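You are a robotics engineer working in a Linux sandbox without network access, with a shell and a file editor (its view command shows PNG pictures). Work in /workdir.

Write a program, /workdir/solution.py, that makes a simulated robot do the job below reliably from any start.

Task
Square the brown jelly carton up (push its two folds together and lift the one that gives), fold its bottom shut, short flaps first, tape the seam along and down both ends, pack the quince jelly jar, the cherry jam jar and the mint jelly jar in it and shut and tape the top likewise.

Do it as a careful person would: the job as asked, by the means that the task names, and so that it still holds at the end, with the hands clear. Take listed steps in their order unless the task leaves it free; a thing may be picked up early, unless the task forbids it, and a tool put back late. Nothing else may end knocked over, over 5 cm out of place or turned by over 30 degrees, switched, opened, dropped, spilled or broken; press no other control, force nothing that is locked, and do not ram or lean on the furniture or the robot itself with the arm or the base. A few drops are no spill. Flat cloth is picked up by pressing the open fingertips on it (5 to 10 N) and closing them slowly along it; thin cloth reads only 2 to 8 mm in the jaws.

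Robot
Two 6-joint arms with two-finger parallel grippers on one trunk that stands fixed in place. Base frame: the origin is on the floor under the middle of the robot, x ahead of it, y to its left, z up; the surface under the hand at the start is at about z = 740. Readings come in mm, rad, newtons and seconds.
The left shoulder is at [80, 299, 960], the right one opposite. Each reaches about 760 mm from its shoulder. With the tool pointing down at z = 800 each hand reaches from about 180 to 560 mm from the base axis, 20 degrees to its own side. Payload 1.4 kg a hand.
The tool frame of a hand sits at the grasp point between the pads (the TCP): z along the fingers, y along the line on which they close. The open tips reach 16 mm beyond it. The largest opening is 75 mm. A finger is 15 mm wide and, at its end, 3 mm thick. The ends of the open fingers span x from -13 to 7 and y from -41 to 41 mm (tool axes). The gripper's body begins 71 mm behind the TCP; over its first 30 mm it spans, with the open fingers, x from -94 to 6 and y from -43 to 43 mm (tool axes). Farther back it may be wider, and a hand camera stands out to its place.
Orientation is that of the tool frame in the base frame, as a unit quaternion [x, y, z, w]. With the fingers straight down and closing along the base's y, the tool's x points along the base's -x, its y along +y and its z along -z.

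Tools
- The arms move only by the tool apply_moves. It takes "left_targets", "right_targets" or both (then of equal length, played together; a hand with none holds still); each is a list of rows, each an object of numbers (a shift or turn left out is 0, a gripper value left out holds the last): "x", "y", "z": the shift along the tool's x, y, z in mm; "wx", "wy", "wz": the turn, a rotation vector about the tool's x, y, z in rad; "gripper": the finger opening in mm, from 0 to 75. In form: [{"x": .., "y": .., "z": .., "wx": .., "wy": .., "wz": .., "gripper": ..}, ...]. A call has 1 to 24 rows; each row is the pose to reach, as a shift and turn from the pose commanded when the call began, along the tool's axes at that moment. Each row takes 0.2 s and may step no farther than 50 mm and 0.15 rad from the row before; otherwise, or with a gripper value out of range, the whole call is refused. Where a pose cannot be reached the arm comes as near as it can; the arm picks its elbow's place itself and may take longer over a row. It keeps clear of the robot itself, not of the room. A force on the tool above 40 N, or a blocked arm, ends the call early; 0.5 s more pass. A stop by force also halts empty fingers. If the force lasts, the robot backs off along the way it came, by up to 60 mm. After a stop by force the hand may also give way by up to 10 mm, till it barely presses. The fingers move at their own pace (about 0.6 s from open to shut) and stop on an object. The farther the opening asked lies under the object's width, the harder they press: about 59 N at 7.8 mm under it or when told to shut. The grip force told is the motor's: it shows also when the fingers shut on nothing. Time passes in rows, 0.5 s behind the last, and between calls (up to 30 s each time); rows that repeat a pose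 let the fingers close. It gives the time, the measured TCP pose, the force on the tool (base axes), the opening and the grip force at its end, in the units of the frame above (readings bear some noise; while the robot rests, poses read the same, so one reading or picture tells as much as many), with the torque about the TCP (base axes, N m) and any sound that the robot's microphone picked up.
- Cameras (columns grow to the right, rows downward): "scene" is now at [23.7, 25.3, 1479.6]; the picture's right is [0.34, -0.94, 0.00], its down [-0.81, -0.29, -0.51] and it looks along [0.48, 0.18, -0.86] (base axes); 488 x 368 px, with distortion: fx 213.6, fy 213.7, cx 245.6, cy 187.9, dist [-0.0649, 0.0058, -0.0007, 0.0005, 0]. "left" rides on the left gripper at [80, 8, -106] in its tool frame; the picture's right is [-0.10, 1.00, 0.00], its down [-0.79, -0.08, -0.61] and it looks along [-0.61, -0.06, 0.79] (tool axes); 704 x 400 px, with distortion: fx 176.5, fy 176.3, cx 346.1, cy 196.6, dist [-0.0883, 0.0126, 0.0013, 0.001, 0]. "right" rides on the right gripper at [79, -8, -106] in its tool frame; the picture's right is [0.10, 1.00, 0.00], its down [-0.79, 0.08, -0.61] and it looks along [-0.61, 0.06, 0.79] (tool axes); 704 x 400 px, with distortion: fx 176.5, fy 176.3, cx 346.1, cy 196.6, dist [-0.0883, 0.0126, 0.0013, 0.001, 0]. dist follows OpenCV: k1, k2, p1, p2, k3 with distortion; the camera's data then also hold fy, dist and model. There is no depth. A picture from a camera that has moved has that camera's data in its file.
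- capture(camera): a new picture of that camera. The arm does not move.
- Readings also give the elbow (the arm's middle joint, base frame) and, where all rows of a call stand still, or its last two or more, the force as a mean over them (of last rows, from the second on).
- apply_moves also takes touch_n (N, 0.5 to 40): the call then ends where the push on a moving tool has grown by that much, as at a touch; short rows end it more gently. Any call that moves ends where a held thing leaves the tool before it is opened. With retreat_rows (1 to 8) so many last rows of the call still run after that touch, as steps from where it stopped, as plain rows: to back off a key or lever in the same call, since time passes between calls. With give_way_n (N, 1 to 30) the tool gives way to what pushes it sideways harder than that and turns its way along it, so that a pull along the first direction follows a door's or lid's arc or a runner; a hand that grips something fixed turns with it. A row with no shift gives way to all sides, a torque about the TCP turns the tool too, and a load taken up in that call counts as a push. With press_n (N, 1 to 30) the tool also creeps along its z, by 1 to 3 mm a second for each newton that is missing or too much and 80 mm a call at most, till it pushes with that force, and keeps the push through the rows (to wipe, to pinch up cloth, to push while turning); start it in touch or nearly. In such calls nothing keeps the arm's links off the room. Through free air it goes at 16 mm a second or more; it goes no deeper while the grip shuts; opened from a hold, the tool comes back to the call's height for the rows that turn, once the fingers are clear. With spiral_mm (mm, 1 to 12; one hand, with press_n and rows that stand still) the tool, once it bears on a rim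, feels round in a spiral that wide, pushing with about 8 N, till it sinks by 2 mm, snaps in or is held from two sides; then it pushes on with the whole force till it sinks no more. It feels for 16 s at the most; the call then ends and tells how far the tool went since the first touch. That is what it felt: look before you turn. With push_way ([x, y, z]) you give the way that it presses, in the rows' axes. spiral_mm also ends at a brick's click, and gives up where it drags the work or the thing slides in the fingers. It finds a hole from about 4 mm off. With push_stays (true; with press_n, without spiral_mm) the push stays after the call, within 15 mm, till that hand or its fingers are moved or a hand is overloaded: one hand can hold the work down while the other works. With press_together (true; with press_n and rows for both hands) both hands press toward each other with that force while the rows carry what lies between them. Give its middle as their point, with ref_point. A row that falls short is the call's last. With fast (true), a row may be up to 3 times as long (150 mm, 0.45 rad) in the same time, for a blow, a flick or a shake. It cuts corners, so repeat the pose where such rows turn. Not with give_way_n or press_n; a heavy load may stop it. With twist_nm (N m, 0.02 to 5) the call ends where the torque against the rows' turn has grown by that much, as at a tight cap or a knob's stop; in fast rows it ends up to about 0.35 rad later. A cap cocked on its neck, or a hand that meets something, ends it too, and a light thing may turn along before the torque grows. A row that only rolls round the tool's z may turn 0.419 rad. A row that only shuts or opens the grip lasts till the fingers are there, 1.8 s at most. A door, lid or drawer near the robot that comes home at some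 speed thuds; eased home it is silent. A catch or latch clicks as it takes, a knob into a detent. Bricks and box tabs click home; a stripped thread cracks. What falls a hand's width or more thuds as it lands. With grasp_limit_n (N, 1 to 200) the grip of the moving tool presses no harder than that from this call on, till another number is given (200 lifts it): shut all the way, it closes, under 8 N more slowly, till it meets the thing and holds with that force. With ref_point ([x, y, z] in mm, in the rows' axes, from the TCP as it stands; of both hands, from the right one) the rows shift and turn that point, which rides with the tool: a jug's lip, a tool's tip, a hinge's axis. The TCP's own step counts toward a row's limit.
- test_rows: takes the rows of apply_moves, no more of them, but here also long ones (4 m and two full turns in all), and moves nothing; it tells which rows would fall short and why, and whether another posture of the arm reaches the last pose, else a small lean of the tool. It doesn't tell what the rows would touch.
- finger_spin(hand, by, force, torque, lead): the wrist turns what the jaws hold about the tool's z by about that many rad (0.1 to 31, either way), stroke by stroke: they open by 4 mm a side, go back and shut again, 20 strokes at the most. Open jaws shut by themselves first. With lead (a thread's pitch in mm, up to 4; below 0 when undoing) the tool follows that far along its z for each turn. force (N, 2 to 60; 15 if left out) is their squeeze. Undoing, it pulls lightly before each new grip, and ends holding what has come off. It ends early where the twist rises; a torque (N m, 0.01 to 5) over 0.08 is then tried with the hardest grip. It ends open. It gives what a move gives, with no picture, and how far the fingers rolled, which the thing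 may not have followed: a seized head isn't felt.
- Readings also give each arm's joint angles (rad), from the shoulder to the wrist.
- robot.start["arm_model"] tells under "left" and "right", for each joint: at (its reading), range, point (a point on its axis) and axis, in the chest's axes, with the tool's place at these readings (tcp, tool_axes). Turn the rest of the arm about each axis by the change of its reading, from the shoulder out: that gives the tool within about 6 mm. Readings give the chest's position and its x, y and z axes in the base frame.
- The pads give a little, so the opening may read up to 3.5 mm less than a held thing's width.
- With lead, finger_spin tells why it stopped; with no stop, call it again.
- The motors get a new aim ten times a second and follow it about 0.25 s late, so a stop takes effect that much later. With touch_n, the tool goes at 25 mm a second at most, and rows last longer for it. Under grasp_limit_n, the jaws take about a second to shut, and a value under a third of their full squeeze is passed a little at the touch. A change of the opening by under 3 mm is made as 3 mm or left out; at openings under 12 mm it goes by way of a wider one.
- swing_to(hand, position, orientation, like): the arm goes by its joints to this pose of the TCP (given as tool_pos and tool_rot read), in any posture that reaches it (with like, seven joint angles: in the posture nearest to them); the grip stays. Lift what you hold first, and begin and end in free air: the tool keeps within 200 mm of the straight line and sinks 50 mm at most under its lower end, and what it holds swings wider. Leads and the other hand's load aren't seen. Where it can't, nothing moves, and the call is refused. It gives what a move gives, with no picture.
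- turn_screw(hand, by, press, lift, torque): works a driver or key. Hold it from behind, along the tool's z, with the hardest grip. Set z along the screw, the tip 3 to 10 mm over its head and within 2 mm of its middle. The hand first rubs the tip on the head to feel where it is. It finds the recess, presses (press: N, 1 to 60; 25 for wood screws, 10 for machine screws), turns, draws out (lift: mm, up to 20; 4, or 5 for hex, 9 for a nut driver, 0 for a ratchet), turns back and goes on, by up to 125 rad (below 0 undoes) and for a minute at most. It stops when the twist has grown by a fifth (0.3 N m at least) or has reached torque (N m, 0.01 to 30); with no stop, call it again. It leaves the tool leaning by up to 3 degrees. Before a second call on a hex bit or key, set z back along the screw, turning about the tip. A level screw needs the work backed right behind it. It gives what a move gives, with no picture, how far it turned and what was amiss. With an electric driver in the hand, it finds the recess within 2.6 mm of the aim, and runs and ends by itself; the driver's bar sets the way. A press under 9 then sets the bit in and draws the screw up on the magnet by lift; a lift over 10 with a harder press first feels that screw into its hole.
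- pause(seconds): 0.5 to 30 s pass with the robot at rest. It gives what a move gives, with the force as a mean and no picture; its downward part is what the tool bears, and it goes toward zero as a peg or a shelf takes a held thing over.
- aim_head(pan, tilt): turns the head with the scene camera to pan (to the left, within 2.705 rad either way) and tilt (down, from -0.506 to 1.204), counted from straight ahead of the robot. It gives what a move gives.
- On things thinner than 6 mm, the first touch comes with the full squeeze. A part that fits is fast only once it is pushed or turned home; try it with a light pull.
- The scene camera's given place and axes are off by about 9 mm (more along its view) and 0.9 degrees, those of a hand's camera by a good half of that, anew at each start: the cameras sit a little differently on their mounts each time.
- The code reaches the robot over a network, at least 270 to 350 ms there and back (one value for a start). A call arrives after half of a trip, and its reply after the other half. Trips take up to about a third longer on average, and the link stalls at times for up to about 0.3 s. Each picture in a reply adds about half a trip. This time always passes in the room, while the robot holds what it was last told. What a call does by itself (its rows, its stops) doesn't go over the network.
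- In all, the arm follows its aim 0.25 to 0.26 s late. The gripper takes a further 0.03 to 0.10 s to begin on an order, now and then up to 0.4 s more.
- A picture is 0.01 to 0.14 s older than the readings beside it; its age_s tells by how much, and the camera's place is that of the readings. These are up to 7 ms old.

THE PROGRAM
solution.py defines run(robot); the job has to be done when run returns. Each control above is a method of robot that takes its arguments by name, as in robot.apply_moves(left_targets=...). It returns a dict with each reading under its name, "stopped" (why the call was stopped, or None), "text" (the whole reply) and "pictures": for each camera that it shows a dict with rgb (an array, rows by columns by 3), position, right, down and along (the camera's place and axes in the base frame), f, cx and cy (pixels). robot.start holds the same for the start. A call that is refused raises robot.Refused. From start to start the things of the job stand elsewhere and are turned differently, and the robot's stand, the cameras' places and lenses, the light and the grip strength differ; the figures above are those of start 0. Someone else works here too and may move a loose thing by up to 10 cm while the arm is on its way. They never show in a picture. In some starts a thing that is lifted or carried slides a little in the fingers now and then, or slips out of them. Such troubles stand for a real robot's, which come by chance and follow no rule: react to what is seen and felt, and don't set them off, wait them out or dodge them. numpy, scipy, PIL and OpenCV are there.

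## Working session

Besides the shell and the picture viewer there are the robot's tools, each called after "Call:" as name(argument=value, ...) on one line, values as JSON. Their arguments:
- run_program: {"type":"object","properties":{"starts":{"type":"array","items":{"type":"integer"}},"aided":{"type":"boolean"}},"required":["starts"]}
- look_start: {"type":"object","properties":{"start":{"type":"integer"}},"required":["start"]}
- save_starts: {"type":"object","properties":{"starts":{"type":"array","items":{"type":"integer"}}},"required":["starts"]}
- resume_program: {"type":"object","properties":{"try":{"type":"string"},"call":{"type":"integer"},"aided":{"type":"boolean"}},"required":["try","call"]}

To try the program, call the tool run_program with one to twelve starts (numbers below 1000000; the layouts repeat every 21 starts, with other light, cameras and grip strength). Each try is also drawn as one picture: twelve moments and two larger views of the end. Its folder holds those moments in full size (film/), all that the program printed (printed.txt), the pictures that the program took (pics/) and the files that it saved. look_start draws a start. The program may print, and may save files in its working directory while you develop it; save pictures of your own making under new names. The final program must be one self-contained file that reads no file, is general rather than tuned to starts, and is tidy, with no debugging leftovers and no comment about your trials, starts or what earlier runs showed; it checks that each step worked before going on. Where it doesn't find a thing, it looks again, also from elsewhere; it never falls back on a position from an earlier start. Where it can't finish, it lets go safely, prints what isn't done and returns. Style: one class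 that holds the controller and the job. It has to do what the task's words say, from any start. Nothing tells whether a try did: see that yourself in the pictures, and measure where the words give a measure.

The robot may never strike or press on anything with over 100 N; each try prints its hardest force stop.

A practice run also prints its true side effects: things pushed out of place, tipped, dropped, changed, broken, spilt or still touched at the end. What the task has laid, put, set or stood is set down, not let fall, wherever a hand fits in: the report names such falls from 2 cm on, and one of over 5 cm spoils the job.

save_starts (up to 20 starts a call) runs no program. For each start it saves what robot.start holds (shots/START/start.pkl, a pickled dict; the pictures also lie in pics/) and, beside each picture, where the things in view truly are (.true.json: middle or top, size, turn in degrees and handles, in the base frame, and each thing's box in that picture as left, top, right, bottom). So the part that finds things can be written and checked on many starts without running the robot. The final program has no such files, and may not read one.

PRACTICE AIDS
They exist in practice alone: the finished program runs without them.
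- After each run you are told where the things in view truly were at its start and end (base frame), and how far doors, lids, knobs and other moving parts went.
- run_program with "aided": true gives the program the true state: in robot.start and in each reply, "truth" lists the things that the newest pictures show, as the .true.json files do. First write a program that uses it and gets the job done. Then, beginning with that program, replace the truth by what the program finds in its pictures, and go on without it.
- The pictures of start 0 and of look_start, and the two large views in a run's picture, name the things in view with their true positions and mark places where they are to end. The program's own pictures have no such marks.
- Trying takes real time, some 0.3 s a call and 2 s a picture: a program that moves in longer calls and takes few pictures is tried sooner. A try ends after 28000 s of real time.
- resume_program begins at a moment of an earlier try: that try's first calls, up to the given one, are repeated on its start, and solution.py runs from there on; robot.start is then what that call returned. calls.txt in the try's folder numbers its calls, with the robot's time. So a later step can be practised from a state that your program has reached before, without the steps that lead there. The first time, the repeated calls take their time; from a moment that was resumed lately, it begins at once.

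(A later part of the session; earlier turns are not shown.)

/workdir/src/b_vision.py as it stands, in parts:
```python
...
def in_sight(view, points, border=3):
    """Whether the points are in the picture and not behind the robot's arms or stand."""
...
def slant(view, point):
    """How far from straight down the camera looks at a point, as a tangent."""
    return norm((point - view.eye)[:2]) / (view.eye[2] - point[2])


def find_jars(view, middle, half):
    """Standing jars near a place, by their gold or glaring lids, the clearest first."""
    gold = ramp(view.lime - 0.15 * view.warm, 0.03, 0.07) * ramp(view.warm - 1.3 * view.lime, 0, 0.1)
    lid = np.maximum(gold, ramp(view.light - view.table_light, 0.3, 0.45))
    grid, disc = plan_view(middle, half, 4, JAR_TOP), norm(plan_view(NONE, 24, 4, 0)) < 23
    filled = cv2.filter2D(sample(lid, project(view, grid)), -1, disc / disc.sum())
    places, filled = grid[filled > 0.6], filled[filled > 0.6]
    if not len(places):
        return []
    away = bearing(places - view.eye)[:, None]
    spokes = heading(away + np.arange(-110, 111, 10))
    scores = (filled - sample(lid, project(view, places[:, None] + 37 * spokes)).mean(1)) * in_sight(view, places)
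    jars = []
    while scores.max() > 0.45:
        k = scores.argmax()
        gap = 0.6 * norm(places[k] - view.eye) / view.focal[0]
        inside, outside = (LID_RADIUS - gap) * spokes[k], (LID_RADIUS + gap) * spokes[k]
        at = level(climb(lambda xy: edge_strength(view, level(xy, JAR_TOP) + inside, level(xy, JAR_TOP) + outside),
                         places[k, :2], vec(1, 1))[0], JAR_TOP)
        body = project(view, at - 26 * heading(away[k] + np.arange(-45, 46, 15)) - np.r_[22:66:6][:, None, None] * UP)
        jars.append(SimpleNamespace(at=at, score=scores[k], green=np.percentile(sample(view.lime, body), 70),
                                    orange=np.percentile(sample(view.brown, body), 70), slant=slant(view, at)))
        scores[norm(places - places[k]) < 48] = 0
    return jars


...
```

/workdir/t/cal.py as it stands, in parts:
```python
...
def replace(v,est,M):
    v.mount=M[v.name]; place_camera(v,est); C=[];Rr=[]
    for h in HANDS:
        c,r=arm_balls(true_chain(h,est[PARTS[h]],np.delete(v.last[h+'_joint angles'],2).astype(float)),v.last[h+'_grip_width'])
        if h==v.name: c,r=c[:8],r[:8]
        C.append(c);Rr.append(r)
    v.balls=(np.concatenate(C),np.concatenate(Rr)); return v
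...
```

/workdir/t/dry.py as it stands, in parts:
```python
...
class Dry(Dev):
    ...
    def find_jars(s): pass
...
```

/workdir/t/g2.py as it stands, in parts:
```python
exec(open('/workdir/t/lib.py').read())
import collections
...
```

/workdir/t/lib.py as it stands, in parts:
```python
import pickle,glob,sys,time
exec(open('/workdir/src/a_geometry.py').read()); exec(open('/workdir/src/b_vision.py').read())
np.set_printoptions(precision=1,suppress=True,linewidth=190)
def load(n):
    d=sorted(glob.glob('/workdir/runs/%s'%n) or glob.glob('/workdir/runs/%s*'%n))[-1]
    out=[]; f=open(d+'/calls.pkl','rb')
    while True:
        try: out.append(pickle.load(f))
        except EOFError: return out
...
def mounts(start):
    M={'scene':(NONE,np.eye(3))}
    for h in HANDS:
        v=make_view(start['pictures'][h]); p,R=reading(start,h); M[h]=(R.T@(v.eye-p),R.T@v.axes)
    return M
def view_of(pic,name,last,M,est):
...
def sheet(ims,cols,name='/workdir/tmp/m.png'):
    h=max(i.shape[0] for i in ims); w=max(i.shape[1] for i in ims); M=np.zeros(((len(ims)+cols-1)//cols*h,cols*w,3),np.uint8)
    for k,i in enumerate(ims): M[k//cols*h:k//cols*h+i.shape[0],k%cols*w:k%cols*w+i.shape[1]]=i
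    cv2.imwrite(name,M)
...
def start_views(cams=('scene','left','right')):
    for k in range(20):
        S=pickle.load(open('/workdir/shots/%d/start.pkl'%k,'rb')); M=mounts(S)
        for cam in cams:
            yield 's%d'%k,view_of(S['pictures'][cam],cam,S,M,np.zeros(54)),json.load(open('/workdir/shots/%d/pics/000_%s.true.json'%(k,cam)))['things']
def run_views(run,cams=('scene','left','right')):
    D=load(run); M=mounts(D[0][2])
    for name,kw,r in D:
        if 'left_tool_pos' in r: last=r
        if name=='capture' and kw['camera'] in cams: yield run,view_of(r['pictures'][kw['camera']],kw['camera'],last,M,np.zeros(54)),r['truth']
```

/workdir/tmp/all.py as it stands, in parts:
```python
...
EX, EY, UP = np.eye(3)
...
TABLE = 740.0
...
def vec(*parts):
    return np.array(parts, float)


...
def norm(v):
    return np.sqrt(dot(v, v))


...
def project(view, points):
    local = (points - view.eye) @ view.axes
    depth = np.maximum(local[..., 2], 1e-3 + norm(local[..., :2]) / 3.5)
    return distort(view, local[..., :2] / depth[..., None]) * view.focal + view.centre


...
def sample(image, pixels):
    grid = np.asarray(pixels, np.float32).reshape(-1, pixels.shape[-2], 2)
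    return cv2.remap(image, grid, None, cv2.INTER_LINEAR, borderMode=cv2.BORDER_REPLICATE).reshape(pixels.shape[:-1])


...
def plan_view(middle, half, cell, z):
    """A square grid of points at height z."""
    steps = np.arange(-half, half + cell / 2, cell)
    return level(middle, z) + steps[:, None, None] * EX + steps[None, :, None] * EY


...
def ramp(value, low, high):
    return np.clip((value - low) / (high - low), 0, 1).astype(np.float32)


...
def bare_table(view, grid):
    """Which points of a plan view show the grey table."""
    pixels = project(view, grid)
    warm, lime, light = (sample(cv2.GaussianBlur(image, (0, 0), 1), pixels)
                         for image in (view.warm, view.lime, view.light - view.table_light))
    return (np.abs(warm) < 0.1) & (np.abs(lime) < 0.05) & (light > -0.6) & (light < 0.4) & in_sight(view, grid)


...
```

View /workdir/tmp/m.png

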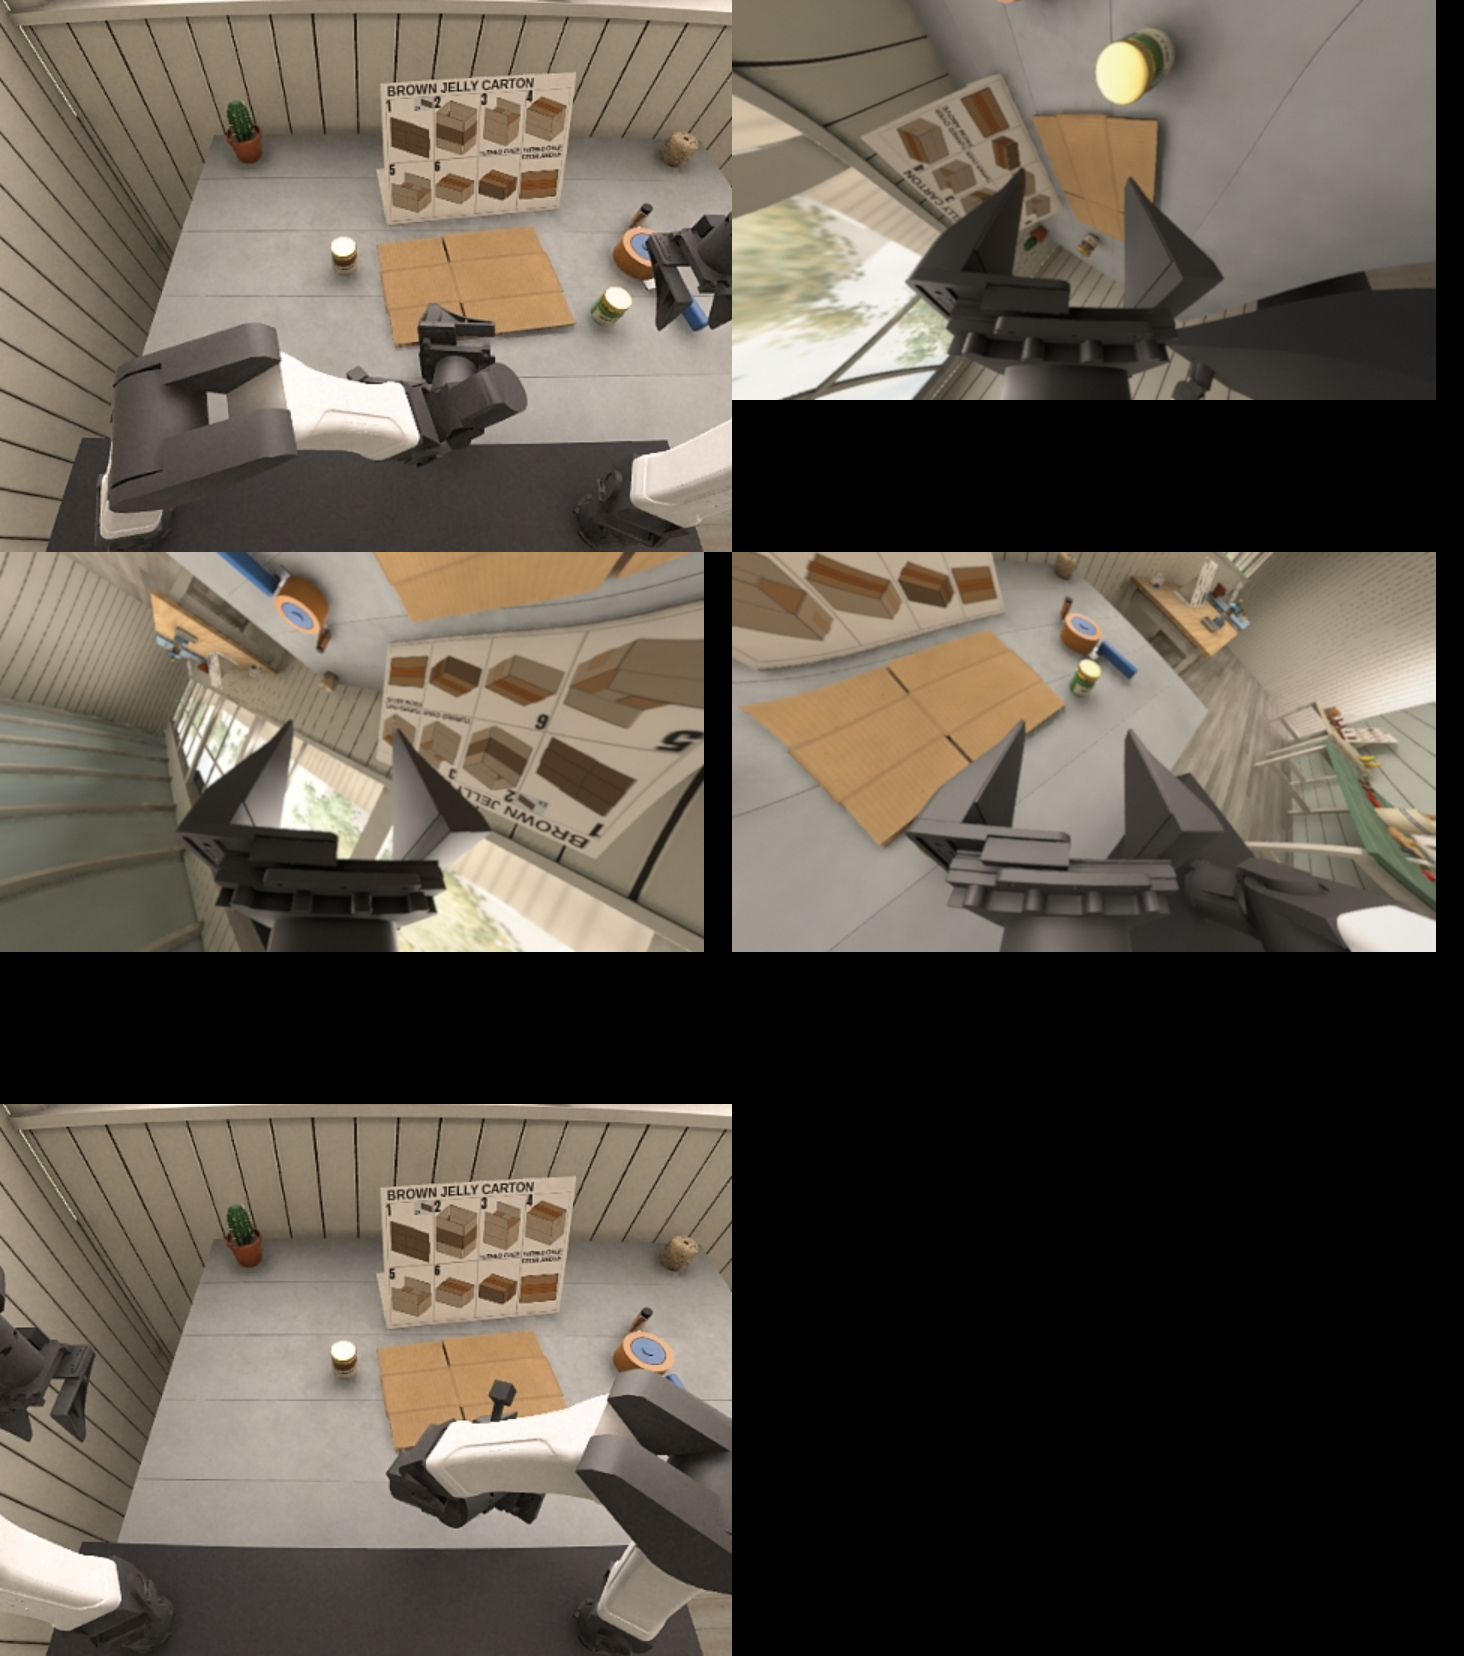

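```bash
cd /workdir && cat > /tmp/a.py <<'E'
exec(open('/workdir/t/lib.py').read())
GRID = plan_view(vec(500, 0), 1000, 10, TABLE)[50:170]
ims=[]
for k in range(20):
    S=pickle.load(open('/workdir/shots/%d/start.pkl'%k,'rb')); M=mounts(S)
    V=[view_of(S['pictures'][c],c,S,M,np.zeros(54)) for c in ('scene','left','right')]
    bare=np.any([bare_table(v,GRID) for v in V],0)&(GRID[...,0]>180)
    bare = cv2.morphologyEx(bare.astype(np.uint8), cv2.MORPH_OPEN, np.ones((5, 5), np.uint8))
    v=V[0]; im=np.dstack([sample(v.rgb[...,c].astype(np.float32),project(v,GRID)) for c in (2,1,0)])
    im[bare>0]=im[bare>0]*0.6+[0,70,0]
    im=cv2.resize(im.astype(np.uint8)[::-1,::-1],None,fx=1.7,fy=1.7)
    cv2.putText(im,str(k),(3,14),0,0.5,(0,255,255),1)
    for x in (400,600,800): cv2.line(im,(0,int((1190-x)*.17)),(12,int((1190-x)*.17)),(0,0,255),1)
    ims.append(im)
sheet(ims,4)
T=json.load(open('/workdir/shots/3/pics/000_scene.true.json'))['things']
print([ (t['name'],t.get('centre'),t.get('size')) for t in T if 'carton' not in t['name']])
D=load('072_start33'); M=mounts(D[0][2])
for n,(name,kw,r) in enumerate(D):
    if 'left_tool_pos' in r: last=r
    if name=='capture' and 154<=n<=160:
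        v=view_of(r['pictures'][kw['camera']],kw['camera'],last,M,np.zeros(54))
        print(n,kw['camera'],[(j.at[:2],round(j.score,2),round(j.slant,1)) for j in find_jars(v,vec(480,0),700)])
E
python3 /tmp/a.py
```

```text
[('quince jelly jar', [329.0, -117.0, 776.0], [54.0, 54.0, 72.0]), ('cherry jam jar', [556.0, 61.0, 776.0], [54.0, 54.0, 72.0]), ('mint jelly jar', [435.0, -468.0, 776.0], [54.0, 54.0, 72.0])]
156 scene [(array([338.8, 509. ]), np.float32(0.99), np.float64(0.9)), (array([ 320.6, -528.8]), np.float32(0.99), np.float64(0.9))]
158 left [(array([369. , 549.5]), np.float32(0.88), np.float64(0.7))]
160 right [(array([700. , 116.2]), np.float32(0.8), np.float64(2.5))]
```

View /workdir/tmp/m.png

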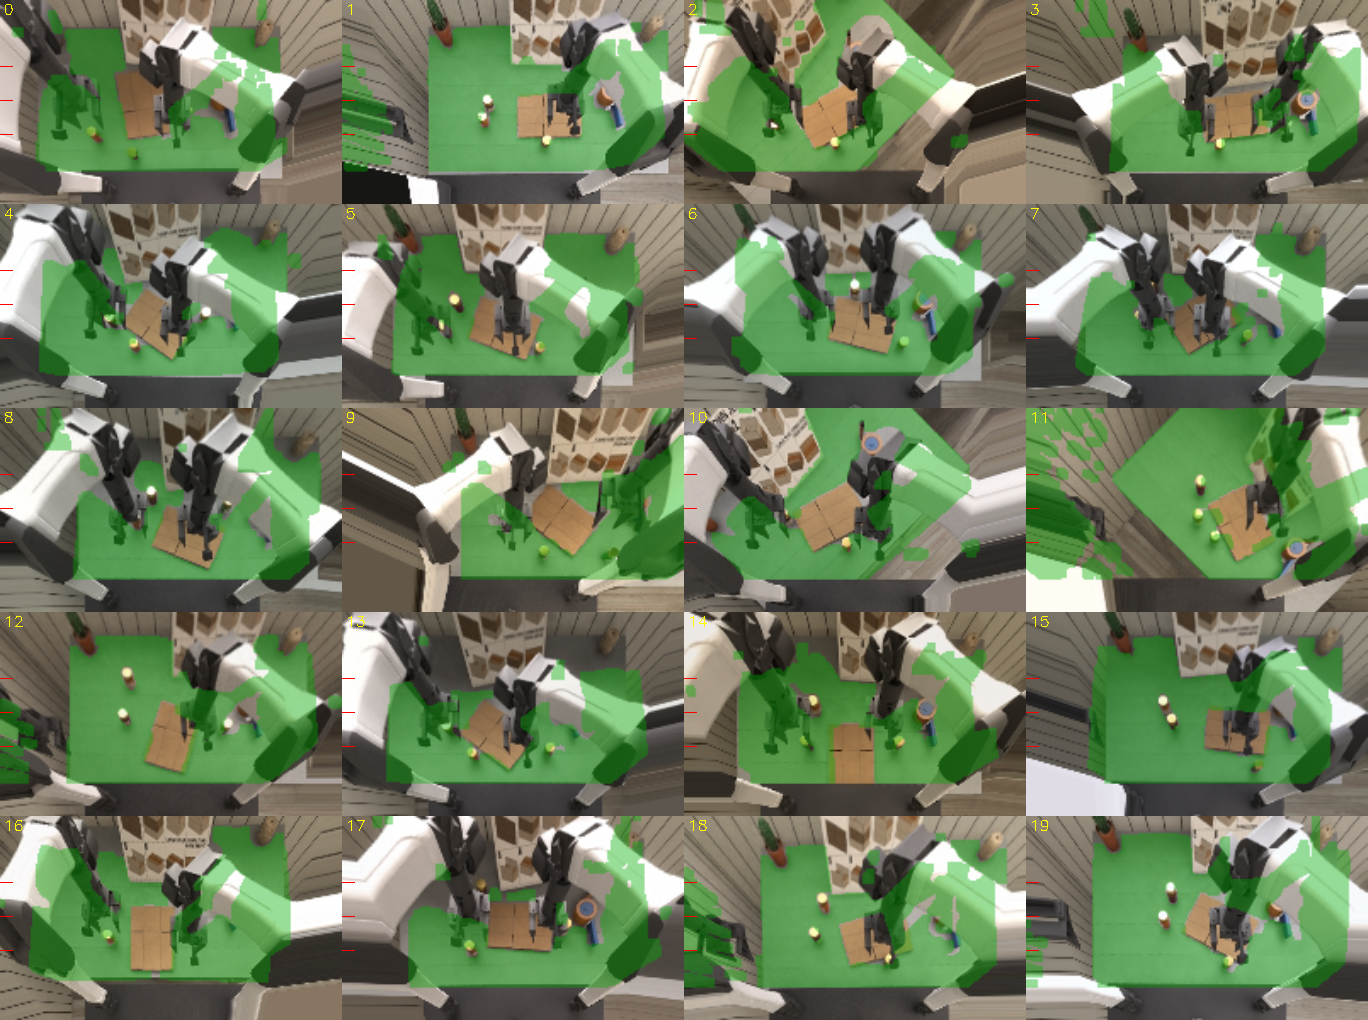

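```bash
cd /workdir && cat > /tmp/a.py <<'E'
exec(open('/workdir/t/lib.py').read())
D=load('072_start33'); M=mounts(D[0][2]); ims=[]
for n,(name,kw,r) in enumerate(D):
    if 'left_tool_pos' in r: last=r
    if name=='capture' and kw['camera']=='scene' and n in (156,137,62,61,185,60):
        v=view_of(r['pictures'][kw['camera']],kw['camera'],last,M,np.zeros(54))
        c=project(v,vec(760,237,812)).astype(int); 
        gold = ramp(v.lime - 0.15 * v.warm, 0.03, 0.07) * ramp(v.warm - 1.3 * v.lime, 0, 0.1)
        lid = np.maximum(gold, ramp(v.light - v.table_light, 0.3, 0.45))
        sl=np.s_[c[1]-25:c[1]+25,c[0]-25:c[0]+25]
        ims+= [cv2.resize(x,None,fx=6,fy=6,interpolation=0) for x in (v.rgb[sl][...,::-1].copy(),np.dstack([(255*lid[sl]).astype(np.uint8)]*3))]
        print(n,v.rgb[c[1]-1:c[1]+2,c[0]].tolist(),np.exp(v.table_light),[(j.at[:2],round(j.score,2),round(j.slant,1)) for j in find_jars(v,vec(480,0),700)])
sheet(ims,4)
E
python3 /tmp/a.py
```

```text
60 [[93, 84, 72], [98, 89, 77], [101, 91, 78]] 142.85602311734633 [(array([ 470.8, -307.2]), np.float32(0.91), np.float64(0.8)), (array([521.6, 241.8]), np.float32(0.83), np.float64(0.8))]
62 [[92, 83, 72], [98, 89, 78], [101, 90, 78]] 142.5858462577278 [(array([ 470.8, -307.2]), np.float32(0.91), np.float64(0.8)), (array([521.6, 241.8]), np.float32(0.84), np.float64(0.8))]
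137 [[90, 82, 71], [97, 87, 76], [102, 91, 79]] 143.52330429241854 [(array([338.8, 509. ]), np.float32(0.99), np.float64(0.9)), (array([ 320.6, -528.8]), np.float32(0.99), np.float64(0.9))]
156 [[91, 82, 70], [98, 88, 76], [101, 90, 77]] 143.83962712416093 [(array([338.8, 509. ]), np.float32(0.99), np.float64(0.9)), (array([ 320.6, -528.8]), np.float32(0.99), np.float64(0.9))]
185 [[90, 82, 71], [98, 88, 77], [100, 90, 78]] 143.1553107431672 [(array([338. , 509.8]), np.float32(0.99), np.float64(0.9)), (array([ 320.5, -528.5]), np.float32(0.99), np.float64(0.9))]
```

View /workdir/tmp/m.png

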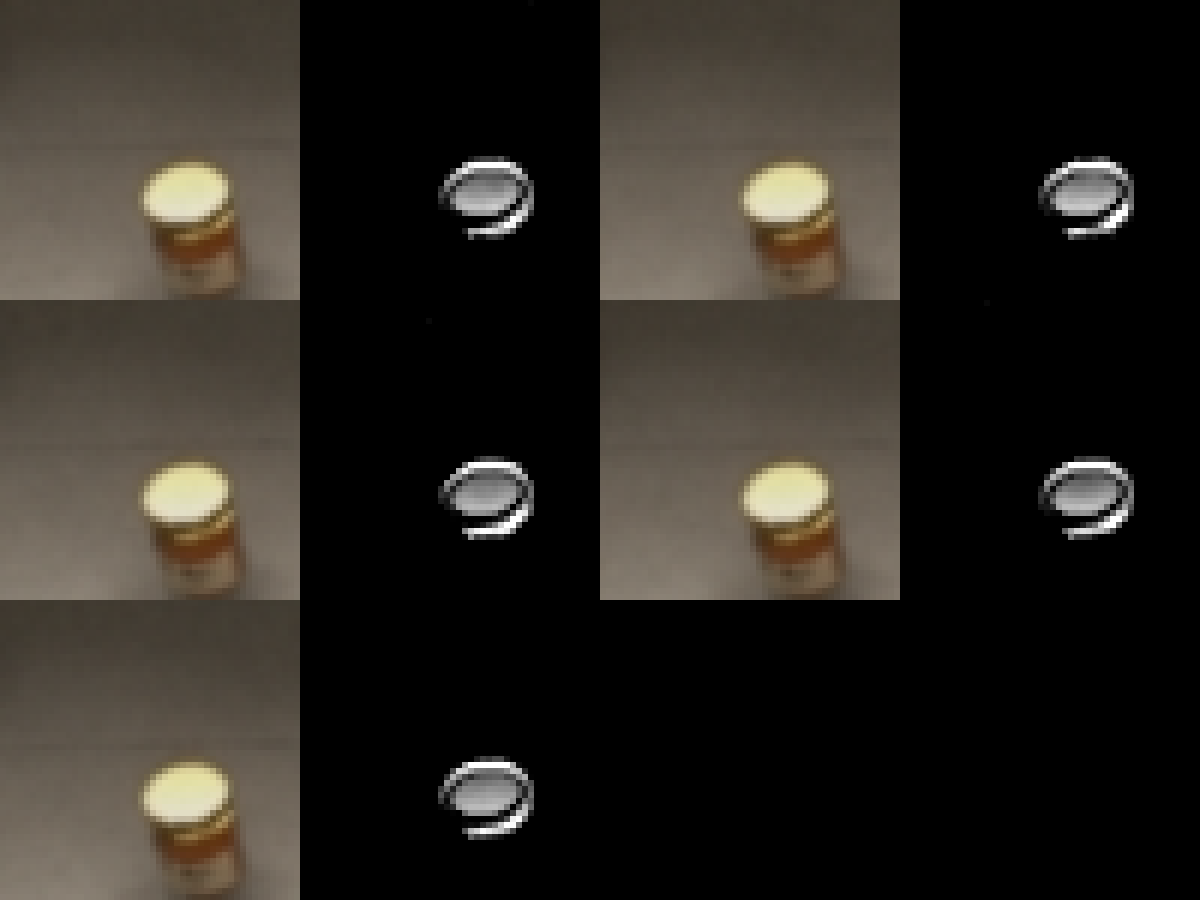

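```bash
cd /workdir && cat > t/j1.py <<'E'
exec(open('/workdir/t/lib.py').read())
src=open('/workdir/src/b_vision.py').read()
old=find_jars
new_src=src.replace("    gold = ramp(view.lime - 0.15 * view.warm, 0.03, 0.07) * ramp(view.warm - 1.3 * view.lime, 0, 0.1)\n    lid = np.maximum(gold, ramp(view.light - view.table_light, 0.3, 0.45))",
"    bright, yellow = view.light - view.table_light, ramp(view.lime - 0.15 * view.warm, 0.03, 0.07)\n    lid = np.max([yellow * ramp(view.warm - 1.3 * view.lime, 0, 0.1), yellow * ramp(bright, 0.1, 0.2), ramp(bright, 0.3, 0.45)], 0)")
assert new_src!=src
exec(new_src); new=find_jars
import itertools, collections
C=collections.Counter()
def views():
    yield from start_views()
    for s in (22,24,25,26,30,33,34,37):
        yield from itertools.islice(run_views('072_start%d'%s),0,None,3)
for run,v,T in views():
    J=[np.array(t['centre'])+36*UP for t in T if 'jar' in t['name'] and not t.get('tilt') and t['centre'][2]<778]
    allj=[np.array(t['centre'])+36*UP for t in T if 'jar' in t['name']]
    for nm,f in (('old',old),('new',new)):
        F=[j for j in f(v,vec(480,0),700) if j.slant<2.3 and 200<j.at[0]<950 and abs(j.at[1])<650]
        cam='scene' if v.name=='scene' else 'hand'
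        for j in J:
            if in_sight(v,j,12) and slant(v,j)<1.8:
                ok=any(norm(f.at-j)<60 for f in F); C[nm,cam,'hit' if ok else 'miss']+=1
        for f_ in F:
            if not any(norm(f_.at-j)<90 for j in allj): C[nm,cam,'false']+=1
for k in sorted(C): print(k,C[k])
E
time python3 t/j1.py
```

```text
Traceback (most recent call last):
  File "/workdir/t/j1.py", line 18, in <module>
    F=[j for j in f(v,vec(480,0),700) if j.slant<2.3 and 200<j.at[0]<950 and abs(j.at[1])<650]
                  ~^^^^^^^^^^^^^^^^^^
  File "<string>", line 218, in find_jars
  File "<string>", line 42, in sample
cv2.error: OpenCV(4.12.0) /io/opencv/modules/imgproc/src/imgwarp.cpp:1713: error: (-215:Assertion failed) dst.cols < SHRT_MAX && dst.rows < SHRT_MAX && src.cols < SHRT_MAX && src.rows < SHRT_MAX in function 'remap'


real	0m44.818s
user	0m53.323s
sys	0m1.415s
```

```bash
cd /workdir && sed -n '/== 10/,$p' runs/072_start30/log.txt | grep -v '^    #' | cut -c1-240 | sed -n '1,12p;/== 16/,$p'; cat t/dry.py t/dryall.py t/ed.py
```

```text
== 10 shut and tape the bottom call 248 t=479 cpu=29
  #260 measure scene 0.84 stilted [440.7  10.5 148.7  91.8] | true [449.    8.2 866.2] 148.8 open 87 tilt 0 fb=1 lb=93
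  flaps [94. 88.] true [449.4   9.8 866.3] 149.7 open 87 tilt 0 fb=90 rb=93 bb=90 lb=93
  #282 pick right [ 420.5 -734.7  764. ] z [0.33, 0.09, -0.94] | quin[ 403 -523  776] cher[ 251 -447  776] mint[ 299 -549  776] blue[ 465 -710  769]y14
    width 21.9
  hub_shift [ 2.6  0.4 -6.2]
   !! #309 apply_moves None ['heard: snap']
  route right 3 0.6s [ 421.  -745.9  801. ]
  #317 release right [ 420.5 -734.7  764. ] width 21.9
  #324 measure scene 0.87 stilted [442.4  14.2 149.7  92. ] | true [447.9  10.6 866.2] 149.6 open 88 tilt 0 fb=90 bb=90 lb=93
  taped 1.0
  taped 0.5833333333333334
== 16 shut and tape the top call 440 t=886 cpu=42
  #440 jars  | quin[424  66 783] cher[374  33 783] mint[419 -11 780] blue[ 472 -712  769]y14
  #452 measure scene 0.94 upright [449.4   5.7 145.8  87. ] | true [458.9   2.8 792.3] 145.5 open 87 tilt 0 ft=1 rt=61
  flaps [84. 78.] true [459.4   2.9 792.2] 145.7 open 87 tilt 0 ft=90 rt=90 bt=90 lt=95
  #488 pick right [ 428.3 -737.   764. ] z [0.33, 0.09, -0.94] | blue[ 472 -712  769]y14
   !! #493 apply_moves stopped in row 4 (right hand): the held thing left the tool; the commanded pose is now the measured one ['stopped in row 4 (right hand): the held thing left the tool; the commanded pose is now the measured one']
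TROUBLE #493 stopped in row 4 (right hand): the held thing left the tool; the commanded pose is now the measured one ['seal:1770', 'tape:1797', 'take_gun:1741', 'pick:1972', 'pick:1000', 'follow:882', 'move:879', 'play:1986', 'play:863']
   !! #495 apply_moves None ["left hand out of reach, approached as far as the arm can: row 1 (row 1: the arm can't take that pose from this posture; short by 0.0 mm and 0.07 rad)"]
WITHDRAW FAILED a pose was out of reach
  #501 measure scene 0.93 upright [453.8  75.3 120.9  87. ] | true [464.1  71.6 792.3] 120.2 open 87 tilt 0 ft=53 rt=88 bt=43
  flaps [48. 48.] true [464.1  71.6 792.3] 120.2 open 87 tilt 0 ft=53 rt=88 bt=43
  #513 measure scene 0.92 upright [444.9   3.9 149.8  87.3] | true [454.3  -0.4 792.3] 149.6 open 87 tilt 0 ft=52 rt=88 bt=46
  flaps [82. 78.] true [454.8  -0.3 792.2] 149.9 open 87 tilt 0 ft=90 rt=90 bt=90 lt=95
  #535 pick right [ 433.6 -747.6  764. ] z [0.33, 0.1, -0.94] | mint[468  11 779] blue[ 474 -718  769]y14
TROUBLE #535 a pose is out of reach ['seal:1770', 'tape:1797', 'take_gun:1741', 'pick:1972', 'pick:992', 'follow:882', 'move:875']
  #545 gun [ 474. -713.  769.] 15 1 | blue[ 474 -718  769]y14
  flaps [50. 54.] true [454.3  -0.5 792.3] 149.8 open 88 tilt 0 ft=53 rt=88 bt=52
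  flaps [82. 78.] true [454.8  -0.2 792.2] 149.8 open 87 tilt 0 ft=90 rt=90 bt=90 lt=95
TROUBLE #563 a pose is out of reach ['seal:1770', 'tape:1797', 'take_gun:1732', 'travel:972']
  #572 gun [ 470. -714.  769.] 15 1 | blue[ 474 -718  769]y14
  flaps [50. 54.] true [454.3  -0.5 792.3] 149.7 open 87 tilt 0 ft=53 rt=88 bt=52
  flaps [82. 78.] true [454.9  -0.3 792.2] 149.9 open 87 tilt 0 ft=90 rt=90 bt=90 lt=95
  #594 pick right [ 431.5 -742.1  764. ] z [0.33, 0.09, -0.94] | blue[ 474 -718  769]y14
    width 21.9
  hub_shift [-1.5 -0.2  3.5]
   !! #608 apply_moves None ['heard: rip, snap, rip, rip']
   !! #621 apply_moves None ['heard: rip, rip, snap, rip']
   !! #622 apply_moves None ['heard: snap']
  #629 release right [ 431.5 -742.1  764. ] width 21.9
  taped 1.0
  taped 1.0
  taped 1.0
== 17 put the tape gun back call 642 t=1288 cpu=58
  #647 gun [ 474. -716.  769.] 16 1 | blue[ 478 -719  769]y14
  #651 pick right [ 427.6 -737.9  764. ] z [0.75, 0.17, -0.64] | blue[ 478 -719  769]y14
    width 21.9
  #657 release right [ 489.9 -731.3  764. ] width 21.9
  #667 gun [ 545. -712.  769.] 12 1 | 
== 18 take the hands clear call 667 t=1322 cpu=62
== END call 667 t=1322
import os,sys,pickle,json
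os.chdir('/workdir/tmp')
ALL=''.join(open('/workdir/src/%s.py'%f).read() for f in 'a_geometry b_vision c_ways d_job e_steps'.split()); open('all.py','w').write(ALL); exec(compile(ALL,'/workdir/tmp/all.py','exec'))
exec(compile(open('/workdir/dev/hook.py').read(),'hook','exec')); VERBOSE=(); LOGF=sys.stdout
class Fake:
    Refused=ValueError
    def __init__(s,k):
        s.start=pickle.load(open('/workdir/shots/%d/start.pkl'%min(k,19),'rb')); s.r={k:v for k,v in s.start.items() if k!='pictures'}; s.r['text']=''; s.r['stopped']=None; s.n=0; s.truth=[]
    def apply_moves(s,**kw):
        s.n+=1; s.r=dict(s.r); J=s.job
        for h in HANDS:
            rows=kw.get(h+'_targets')
            if not rows: continue
            a=np.array([[0]*6]+[[r[k] for k in('x','y','z','wx','wy','wz')] for r in rows]); R=rodrigues(a[:,3:])
            assert norm(np.diff(a[:,:3],axis=0)).max()<50 and angle_between(R[1:],R[:-1]).max()<.15
            q=J.command[h].copy()
            for _ in range(3): q=J.command[h]+torques(h,q,J.loads(h)+[(J.goal[h].point,-J.goal[h].force)])/STIFFNESS
            s.r[h+'_joint angles']=np.insert(q,2,0)
            for r in rows:
                if 'gripper' in r: s.r[h+'_grip_width']=max(r['gripper'],{35:52,200:22}.get(kw.get('grasp_limit_n'),0) if J.picking else 0)
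        s.r['clock']+=0.2*len(a)+0.7; return s.r
    def pause(s,seconds): return s.r
    def swing_to(s,**k): return s.r
    def aim_head(s,**k): return s.r
LOW=np.full(GRID.shape[:2]+(30,),2000.)
class Dry(Dev):
    picking=False; record=True
    def look(s,name): return SimpleNamespace(name=name)
    def fit(s,v,stance,state): return 1,stance,state
    def check_gun_grip(s): pass
    def locate(s): s.guesses=[]
    def count_as_packed(s,name,views):
        if name in s.jars: return False
        s.packed[name]=0; return True
    def confirm(s): pass
    def find_jars(s): pass
    def find_gun(s): pass
    def read_flaps(s,flaps,a,b): return np.full(len(flaps),90)
    def pick(s,hand,way,*a):
        s.picking=True; Dev.pick(s,hand,way,*a); s.picking=False
    def note(s,hand,q):
        c,r=s.balls(hand,q,s.opening(hand))
        if s.index in RECORD:
            for p,rr in zip(c,r):
                if p[2]-rr<840:
                    dd=np.maximum(norm((GRID-p)[...,:2])-27,0); LOW[...,s.index]=np.minimum(LOW[...,s.index],np.where(dd<rr,p[2]-np.sqrt(np.maximum(rr*rr-dd*dd,0)),2000))
        if s.index in RECORD:
            g=(ball_distance(s.things(),c)-r).min()
            if g<s.near[0]: s.near=(g,hand,chain(hand,q)[0])
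    def aim(s,hand,q,forces=()):
        s.note(hand,q); return Dev.aim(s,hand,q,forces)
    def attempt(s,step,*a):
        s.near=(99,); s.index+=1; name=CartonPacker.steps(s)[s.index][0]; t=s.reading['clock']; c=time.process_time()
        if step.__name__ in('find_flat_carton','calibrate','survey'): s.park(); return
        r=CartonPacker.attempt(s,s.logged(step),*a)
        if s.index==3: print('stand',s.gun_stand and (s.gun_stand[0],bearing(s.gun_stand[1][:,0]).round()))
        if s.near[0]<5 or not QUIET: print('== %d %s %.0fs cpu %.1f'%(s.index,name,s.reading['clock']-t,time.process_time()-c),s.near if s.near[0]<15 else '')
        return r
RECORD=(7,8,9,11,15); QUIET=False
def dry(k,flat,jars,gun,site=(0,0),table=None,free=None,first=0,last=99):
    F=Fake(k); J=F.job=Dry(F)
    J.estimate[CARTON]=np.r_[flat,2,np.zeros(8)]; J.jars={n:level(p,JAR_TOP) for n,p in jars.items()}; J.gun=J.gun_home=(level(gun,GUN_HEIGHT),lying_axes(gun[2]))
    J.site=vec(*site,0); J.hidden=np.zeros(GRID.shape[:2],bool); J.floor=TABLE
    x,y,_=np.moveaxis(GRID,-1,0); J.table=np.clip(np.min([x-180,950-x,700-abs(y-min(0,gun[1]+400))],0),0,None) if table is None else table; J.free=J.table if free is None else free
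    globals()['find_jars']=lambda v,m,h:[SimpleNamespace(at=a,score=1) for a in J.jars.values()]
    globals()['find_gun']=lambda v,m,h:[SimpleNamespace(at=J.gun[0],axes=J.gun[1])]
    globals()['taped']=lambda *a:1
    J.work(first,last); return J
if __name__=='__main__':
    J=dry(6,(460,-47,-104),dict(quince=(517,249),cherry=(635,-6),mint=(336,-267)),(539,-406,10))
    print(J.reading['clock']); pickle.dump(LOW,open('low.pkl','wb'))
import sys; ks=[int(a) for a in sys.argv[1:]]
__name__='x'; exec(open('/workdir/t/dry.py').read())
QUIET=True
import io
for k in ks:
    T={}
    for cam in ('scene','left','right'):
        for t in json.load(open('/workdir/shots/%d/pics/000_%s.true.json'%(k,cam)))['things']: T[t['name']]=t
    t=T['brown jelly carton inside']; flat=np.r_[(np.array(t['top'])+turn(UP,t['yaw'])@[75,44,0])[:2],t['yaw']]
    jars={n:[T[x]['centre'][:2] for x in T if x.startswith(n)] for n in SLOTS}
    g=T.get('blue tape gun') or dict(centre={1:(589,-556),3:(539,-606),9:(539,-706),8:(539,-506)}.get(k,(539,-306-100*(k%5))),yaw=10)
    if not g or not all(jars.values()): print(k,'missing',jars,g); continue
    jars={n:v[0] for n,v in jars.items()}
    print('#### %d'%k,flat,jars,g['centre'],g['yaw'])
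    LOGF=io.StringIO()
    J=dry(k,flat,jars,(*g['centre'][:2],g['yaw']))
    open('/workdir/tmp/dry%d.txt'%k,'w').write(LOGF.getvalue())
    print('\n'.join(l[:200] for l in LOGF.getvalue().split('\n') if 'TROUBLE' in l or 'LIMIT' in l or 'release' in l and 'width 52' in l and float(l.split()[5].strip('[]'))<800) if 0 else '\n'.join(l[:200] for l in LOGF.getvalue().split('\n') if 'TROUBLE' in l or 'LIMIT' in l), 'time',round(J.reading['clock']),flush=True)

def sub(f,a,b,n=1):
    s=open('/workdir/src/'+f).read(); assert s.count(a)>=1,(f,a); open('/workdir/src/'+f,'w').write(s.replace(a,b) if n==0 else s.replace(a,b,n))
def between(f,a,b,new):
    s=open('/workdir/src/'+f).read(); i=s.index(a); j=s.index(b,i); open('/workdir/src/'+f,'w').write(s[:i]+new+s[j:])
```

```bash
cd /workdir && cat > /tmp/a.py <<'E'
exec(open('/workdir/t/lib.py').read())
np.set_printoptions(precision=3)
D=load('072_start30')
for n in range(491,501):
    name,kw,r=D[n]
    if 'left_tool_pos' not in r: continue
    print(n,name,[(k,len(v)) for k,v in kw.items() if 'targets' in k],r['left_tool_pos'],np.delete(r['left_joint angles'],2),r['left_ft_force'], [ (t['centre'],t['yaw']) for t in r['truth'] if t['name']=='brown jelly carton'])
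    if 'left_targets' in kw: print('    ',[np.round(list(x.values()),2).tolist() for x in kw['left_targets'][:2]])
    if n in (493,495): print(r['text'][:400])
for n in (607,608,609,620,621,622,623): print(n,D[n][0],[(k,len(v)) for k,v in D[n][1].items() if 'targets' in k],D[n][2]['right_tool_pos'],[l for l in D[n][2]['text'].split('\n') if 'heard' in l])
E
python3 /tmp/a.py
```

```text
491 apply_moves [('right_targets', 5)] [396.6, 32.4, 865.7] [ 0.627  0.403  1.841  0.415  1.335 -0.48 ] [0.8, -0.8, 16.3] [([419.0, -62.0, 792.0], 146.0)]
492 apply_moves [('right_targets', 2)] [396.6, 32.4, 865.7] [ 0.627  0.403  1.841  0.415  1.335 -0.48 ] [1.1, 0.2, 15.7] [([419.0, -62.0, 792.0], 146.0)]
493 apply_moves [('right_targets', 4)] [403.8, 27.8, 877.4] [ 0.623  0.384  1.836  0.391  1.326 -0.482] [-0.9, 2.1, 3.0] [([420.0, -64.0, 792.0], 146.0)]
clock: 983.2
left_tool_pos: [403.8, 27.8, 877.4]
left_tool_rot: [0.53, 0.799, -0.135, 0.251]
left_ft_force: [-0.9, 2.1, 3.0]
left_moment: [0.05, -0.04, 0.05]
left_grip_width: 56.1
left_finger_force: 0.7
left_joint angles: [0.623, 0.384, 0.0, 1.836, 0.391, 1.326, -0.482]
left_elbow: [156.1, 231.1, 1204.9]
right_tool_pos: [441.6, -756.7, 830.6]
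right_tool_rot: [0.966, 0.15, 0.207, 0.032]
right_ft_fo
494 apply_moves [('left_targets', 1), ('right_targets', 1)] [403.7, 27.9, 877.2] [ 0.623  0.384  1.836  0.393  1.328 -0.482] [-2.5, 1.6, 3.6] [([420.0, -64.0, 792.0], 146.0)]
     [[0.17, -0.09, 0.05, 0.0, 0.0, -0.0]]
495 apply_moves [('left_targets', 8)] [407.4, 26.4, 888.9] [ 0.621  0.363  1.826  0.396  1.328 -0.48 ] [-1.2, 1.5, 2.6] [([420.0, -64.0, 792.0], 146.0)]
     [[0.0, 0.0, 0.0, 0.0, 0.0, 0.0, 71.1], [-2.53, 0.95, -19.74, -0.0, 0.0, 0.0, 71.1]]
clock: 986.5
left_tool_pos: [407.4, 26.4, 888.9]
left_tool_rot: [0.528, 0.796, -0.135, 0.264]
left_ft_force: [-1.2, 1.5, 2.6]
left_moment: [0.03, 0.01, -0.01]
left_grip_width: 71.3
left_finger_force: 0.1
left_joint angles: [0.621, 0.363, 0.0, 1.826, 0.396, 1.328, -0.48]
left_elbow: [151.9, 234.2, 1207.0]
left hand out of reach, approached as far as the arm can: row 1 (row 1: the arm can't take tha
496 apply_moves [('left_targets', 13)] [281.8, 441.7, 981.2] [-0.469  0.061  1.754  1.278  1.597 -0.518] [2.2, 0.7, 0.6] [([400.0, 30.0, 792.0], 120.0)]
     [[21.37, 32.88, -19.71, -0.07, 0.04, -0.07], [44.94, 62.16, -41.5, -0.14, 0.09, -0.14]]
497 swing_to [] [291.4, 437.3, 1001.7] [-0.449  0.079  1.649  1.351  1.588 -0.487] [-3.0, -0.1, -1.9] [([400.0, 30.0, 792.0], 120.0)]
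498 apply_moves [('right_targets', 20)] [292.4, 437.5, 1001.9] [-0.447  0.082  1.648  1.349  1.588 -0.485] [-1.6, -0.3, -0.5] [([400.0, 30.0, 792.0], 120.0)]
499 apply_moves [('right_targets', 2)] [292.4, 437.5, 1001.9] [-0.447  0.082  1.648  1.349  1.588 -0.485] [-1.1, 0.2, -1.0] [([400.0, 30.0, 792.0], 120.0)]
500 swing_to [] [292.4, 437.5, 1001.9] [-0.447  0.082  1.648  1.349  1.588 -0.485] [-0.7, -0.2, -0.6] [([400.0, 30.0, 792.0], 120.0)]
607 apply_moves [('right_targets', 2)] [621.5, -90.7, 982.6] []
608 apply_moves [('right_targets', 20)] [614.2, -86.0, 1043.4] ['heard: rip, snap, rip, rip']
609 apply_moves [('right_targets', 20)] [560.1, -57.9, 1057.0] ['heard: rip']
620 apply_moves [('left_targets', 1)] [223.6, 136.4, 987.1] []
621 apply_moves [('right_targets', 20)] [249.1, 124.7, 956.8] ['heard: rip, rip, snap, rip']
622 apply_moves [('right_targets', 3)] [256.8, 121.0, 963.0] ['heard: snap']
623 apply_moves [('right_targets', 5)] [272.6, 113.7, 977.2] []
```

```bash
cd /workdir && cat > /tmp/a.py <<'E'
exec(open('/workdir/t/lib.py').read())
D=load('072_start30')
print(D[495][2]['text'][-700:])
print([np.round(list(x.values()),2).tolist() for x in D[495][1]['left_targets']], {k:v for k,v in D[495][1].items() if 'targets' not in k})
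ims=[]
for s in (22,25,26,30,34,37):
    D=load('072_start%d'%s)
    print(s,[(n,[l[7:] for l in r['text'].split('\n') if 'heard' in l][0]) for n,(name,kw,r) in enumerate(D) if 'snap' in r.get('text','')])
    caps=[(n,kw['camera'],r) for n,(name,kw,r) in enumerate(D) if name=='capture']
    st=[int(l.split('call ')[1].split()[0]) for l in open('/workdir/runs/072_start%d/log.txt'%s) if l.startswith('== 17')][0]
    c=[x for x in caps if x[0]<=st][-2:]
    for n,cam,r in c:
        im=r['pictures'][cam]['rgb'][...,::-1]
        ims.append(cv2.resize(im[110:230,170:330],None,fx=3,fy=3,interpolation=cv2.INTER_CUBIC) if cam=='scene' else cv2.rotate(im[:360,112:592],cv2.ROTATE_180))
sheet(ims,4)
E
python3 /tmp/a.py; ls runs/072_start30 runs/072_start30/film
```

```text
8, -0.48]
left_elbow: [151.9, 234.2, 1207.0]
left hand out of reach, approached as far as the arm can: row 1 (row 1: the arm can't take that pose from this posture; short by 0.0 mm and 0.07 rad)
right_tool_pos: [439.0, -753.0, 821.4]
right_tool_rot: [0.968, 0.148, 0.204, 0.024]
right_ft_force: [1.6, -2.7, -1.1]
right_moment: [0.03, -0.02, -0.02]
right_grip_width: 0.0
right_finger_force: 41.7
right_joint angles: [-1.042, 1.316, 0.0, 0.485, 1.136, 1.21, 1.834]
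right_elbow: [199.0, -538.1, 1027.1]
left joints allow a turn about the tool's z of: [1.571, -2.618]
chest position: [0.0, -0.0, 960.1]
chest axes: [[1.0, 0.0, 0.0001], [0.0, 1.0, 0.0], [-0.0001, 0.0, 1.0]]
head pan, tilt: [0.002, 1.002]
[[0.0, 0.0, 0.0, 0.0, 0.0, 0.0, 71.1], [-2.53, 0.95, -19.74, -0.0, 0.0, 0.0, 71.1], [-5.03, 1.88, -39.49, -0.0, 0.0, 0.0, 71.1], [-7.5, 2.8, -59.23, -0.0, 0.0, 0.0, 71.1], [-16.75, 3.61, -74.22, -0.0, 0.0, 0.0, 71.1], [-25.97, 4.41, -89.18, -0.0, 0.0, 0.0, 71.1], [-35.15, 5.2, -104.12, -0.0, 0.0, 0.0, 71.1], [-44.3, 5.98, -119.02, -0.0, 0.0, 0.0, 71.1]] {'grasp_limit_n': 200}
22 [(387, 'snap'), (599, 'rip, snap, rip, rip'), (612, 'rip, snap, rip'), (613, 'snap')]
25 [(316, 'snap'), (497, 'rip, snap, rip, rip'), (510, 'rip, rip, snap, rip'), (511, 'snap')]
26 [(315, 'snap'), (497, 'rip, snap, rip, rip'), (510, 'rip, rip, snap, rip'), (511, 'snap')]
30 [(309, 'snap'), (608, 'rip, snap, rip, rip'), (621, 'rip, rip, snap, rip'), (622, 'snap')]
34 [(300, 'snap'), (482, 'rip, snap, rip, rip'), (495, 'rip, rip, snap, rip'), (496, 'snap')]
37 [(328, 'snap'), (524, 'rip, snap, rip, rip'), (537, 'rip, rip, snap, rip'), (538, 'snap')]
runs/072_start30:
calls.pkl
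calls.txt
film
film.png
log.txt
map.png
pics
printed.txt
solution.py
state_00.pkl
state_01.pkl
state_02.pkl
state_03.pkl
state_04.pkl
state_05.pkl
state_06.pkl
state_07.pkl
state_08.pkl
state_09.pkl
state_10.pkl
state_11.pkl
state_12.pkl
state_13.pkl
state_14.pkl
state_15.pkl
state_16.pkl
state_17.pkl
state_18.pkl
state_19.pkl

runs/072_start30/film:
00_0s.png
01_129s.png
02_274s.png
03_490s.png
04_699s.png
05_797s.png
06_886s.png
07_964s.png
08_1077s.png
09_1220s.png
10_1288s.png
11_1323s.png
```

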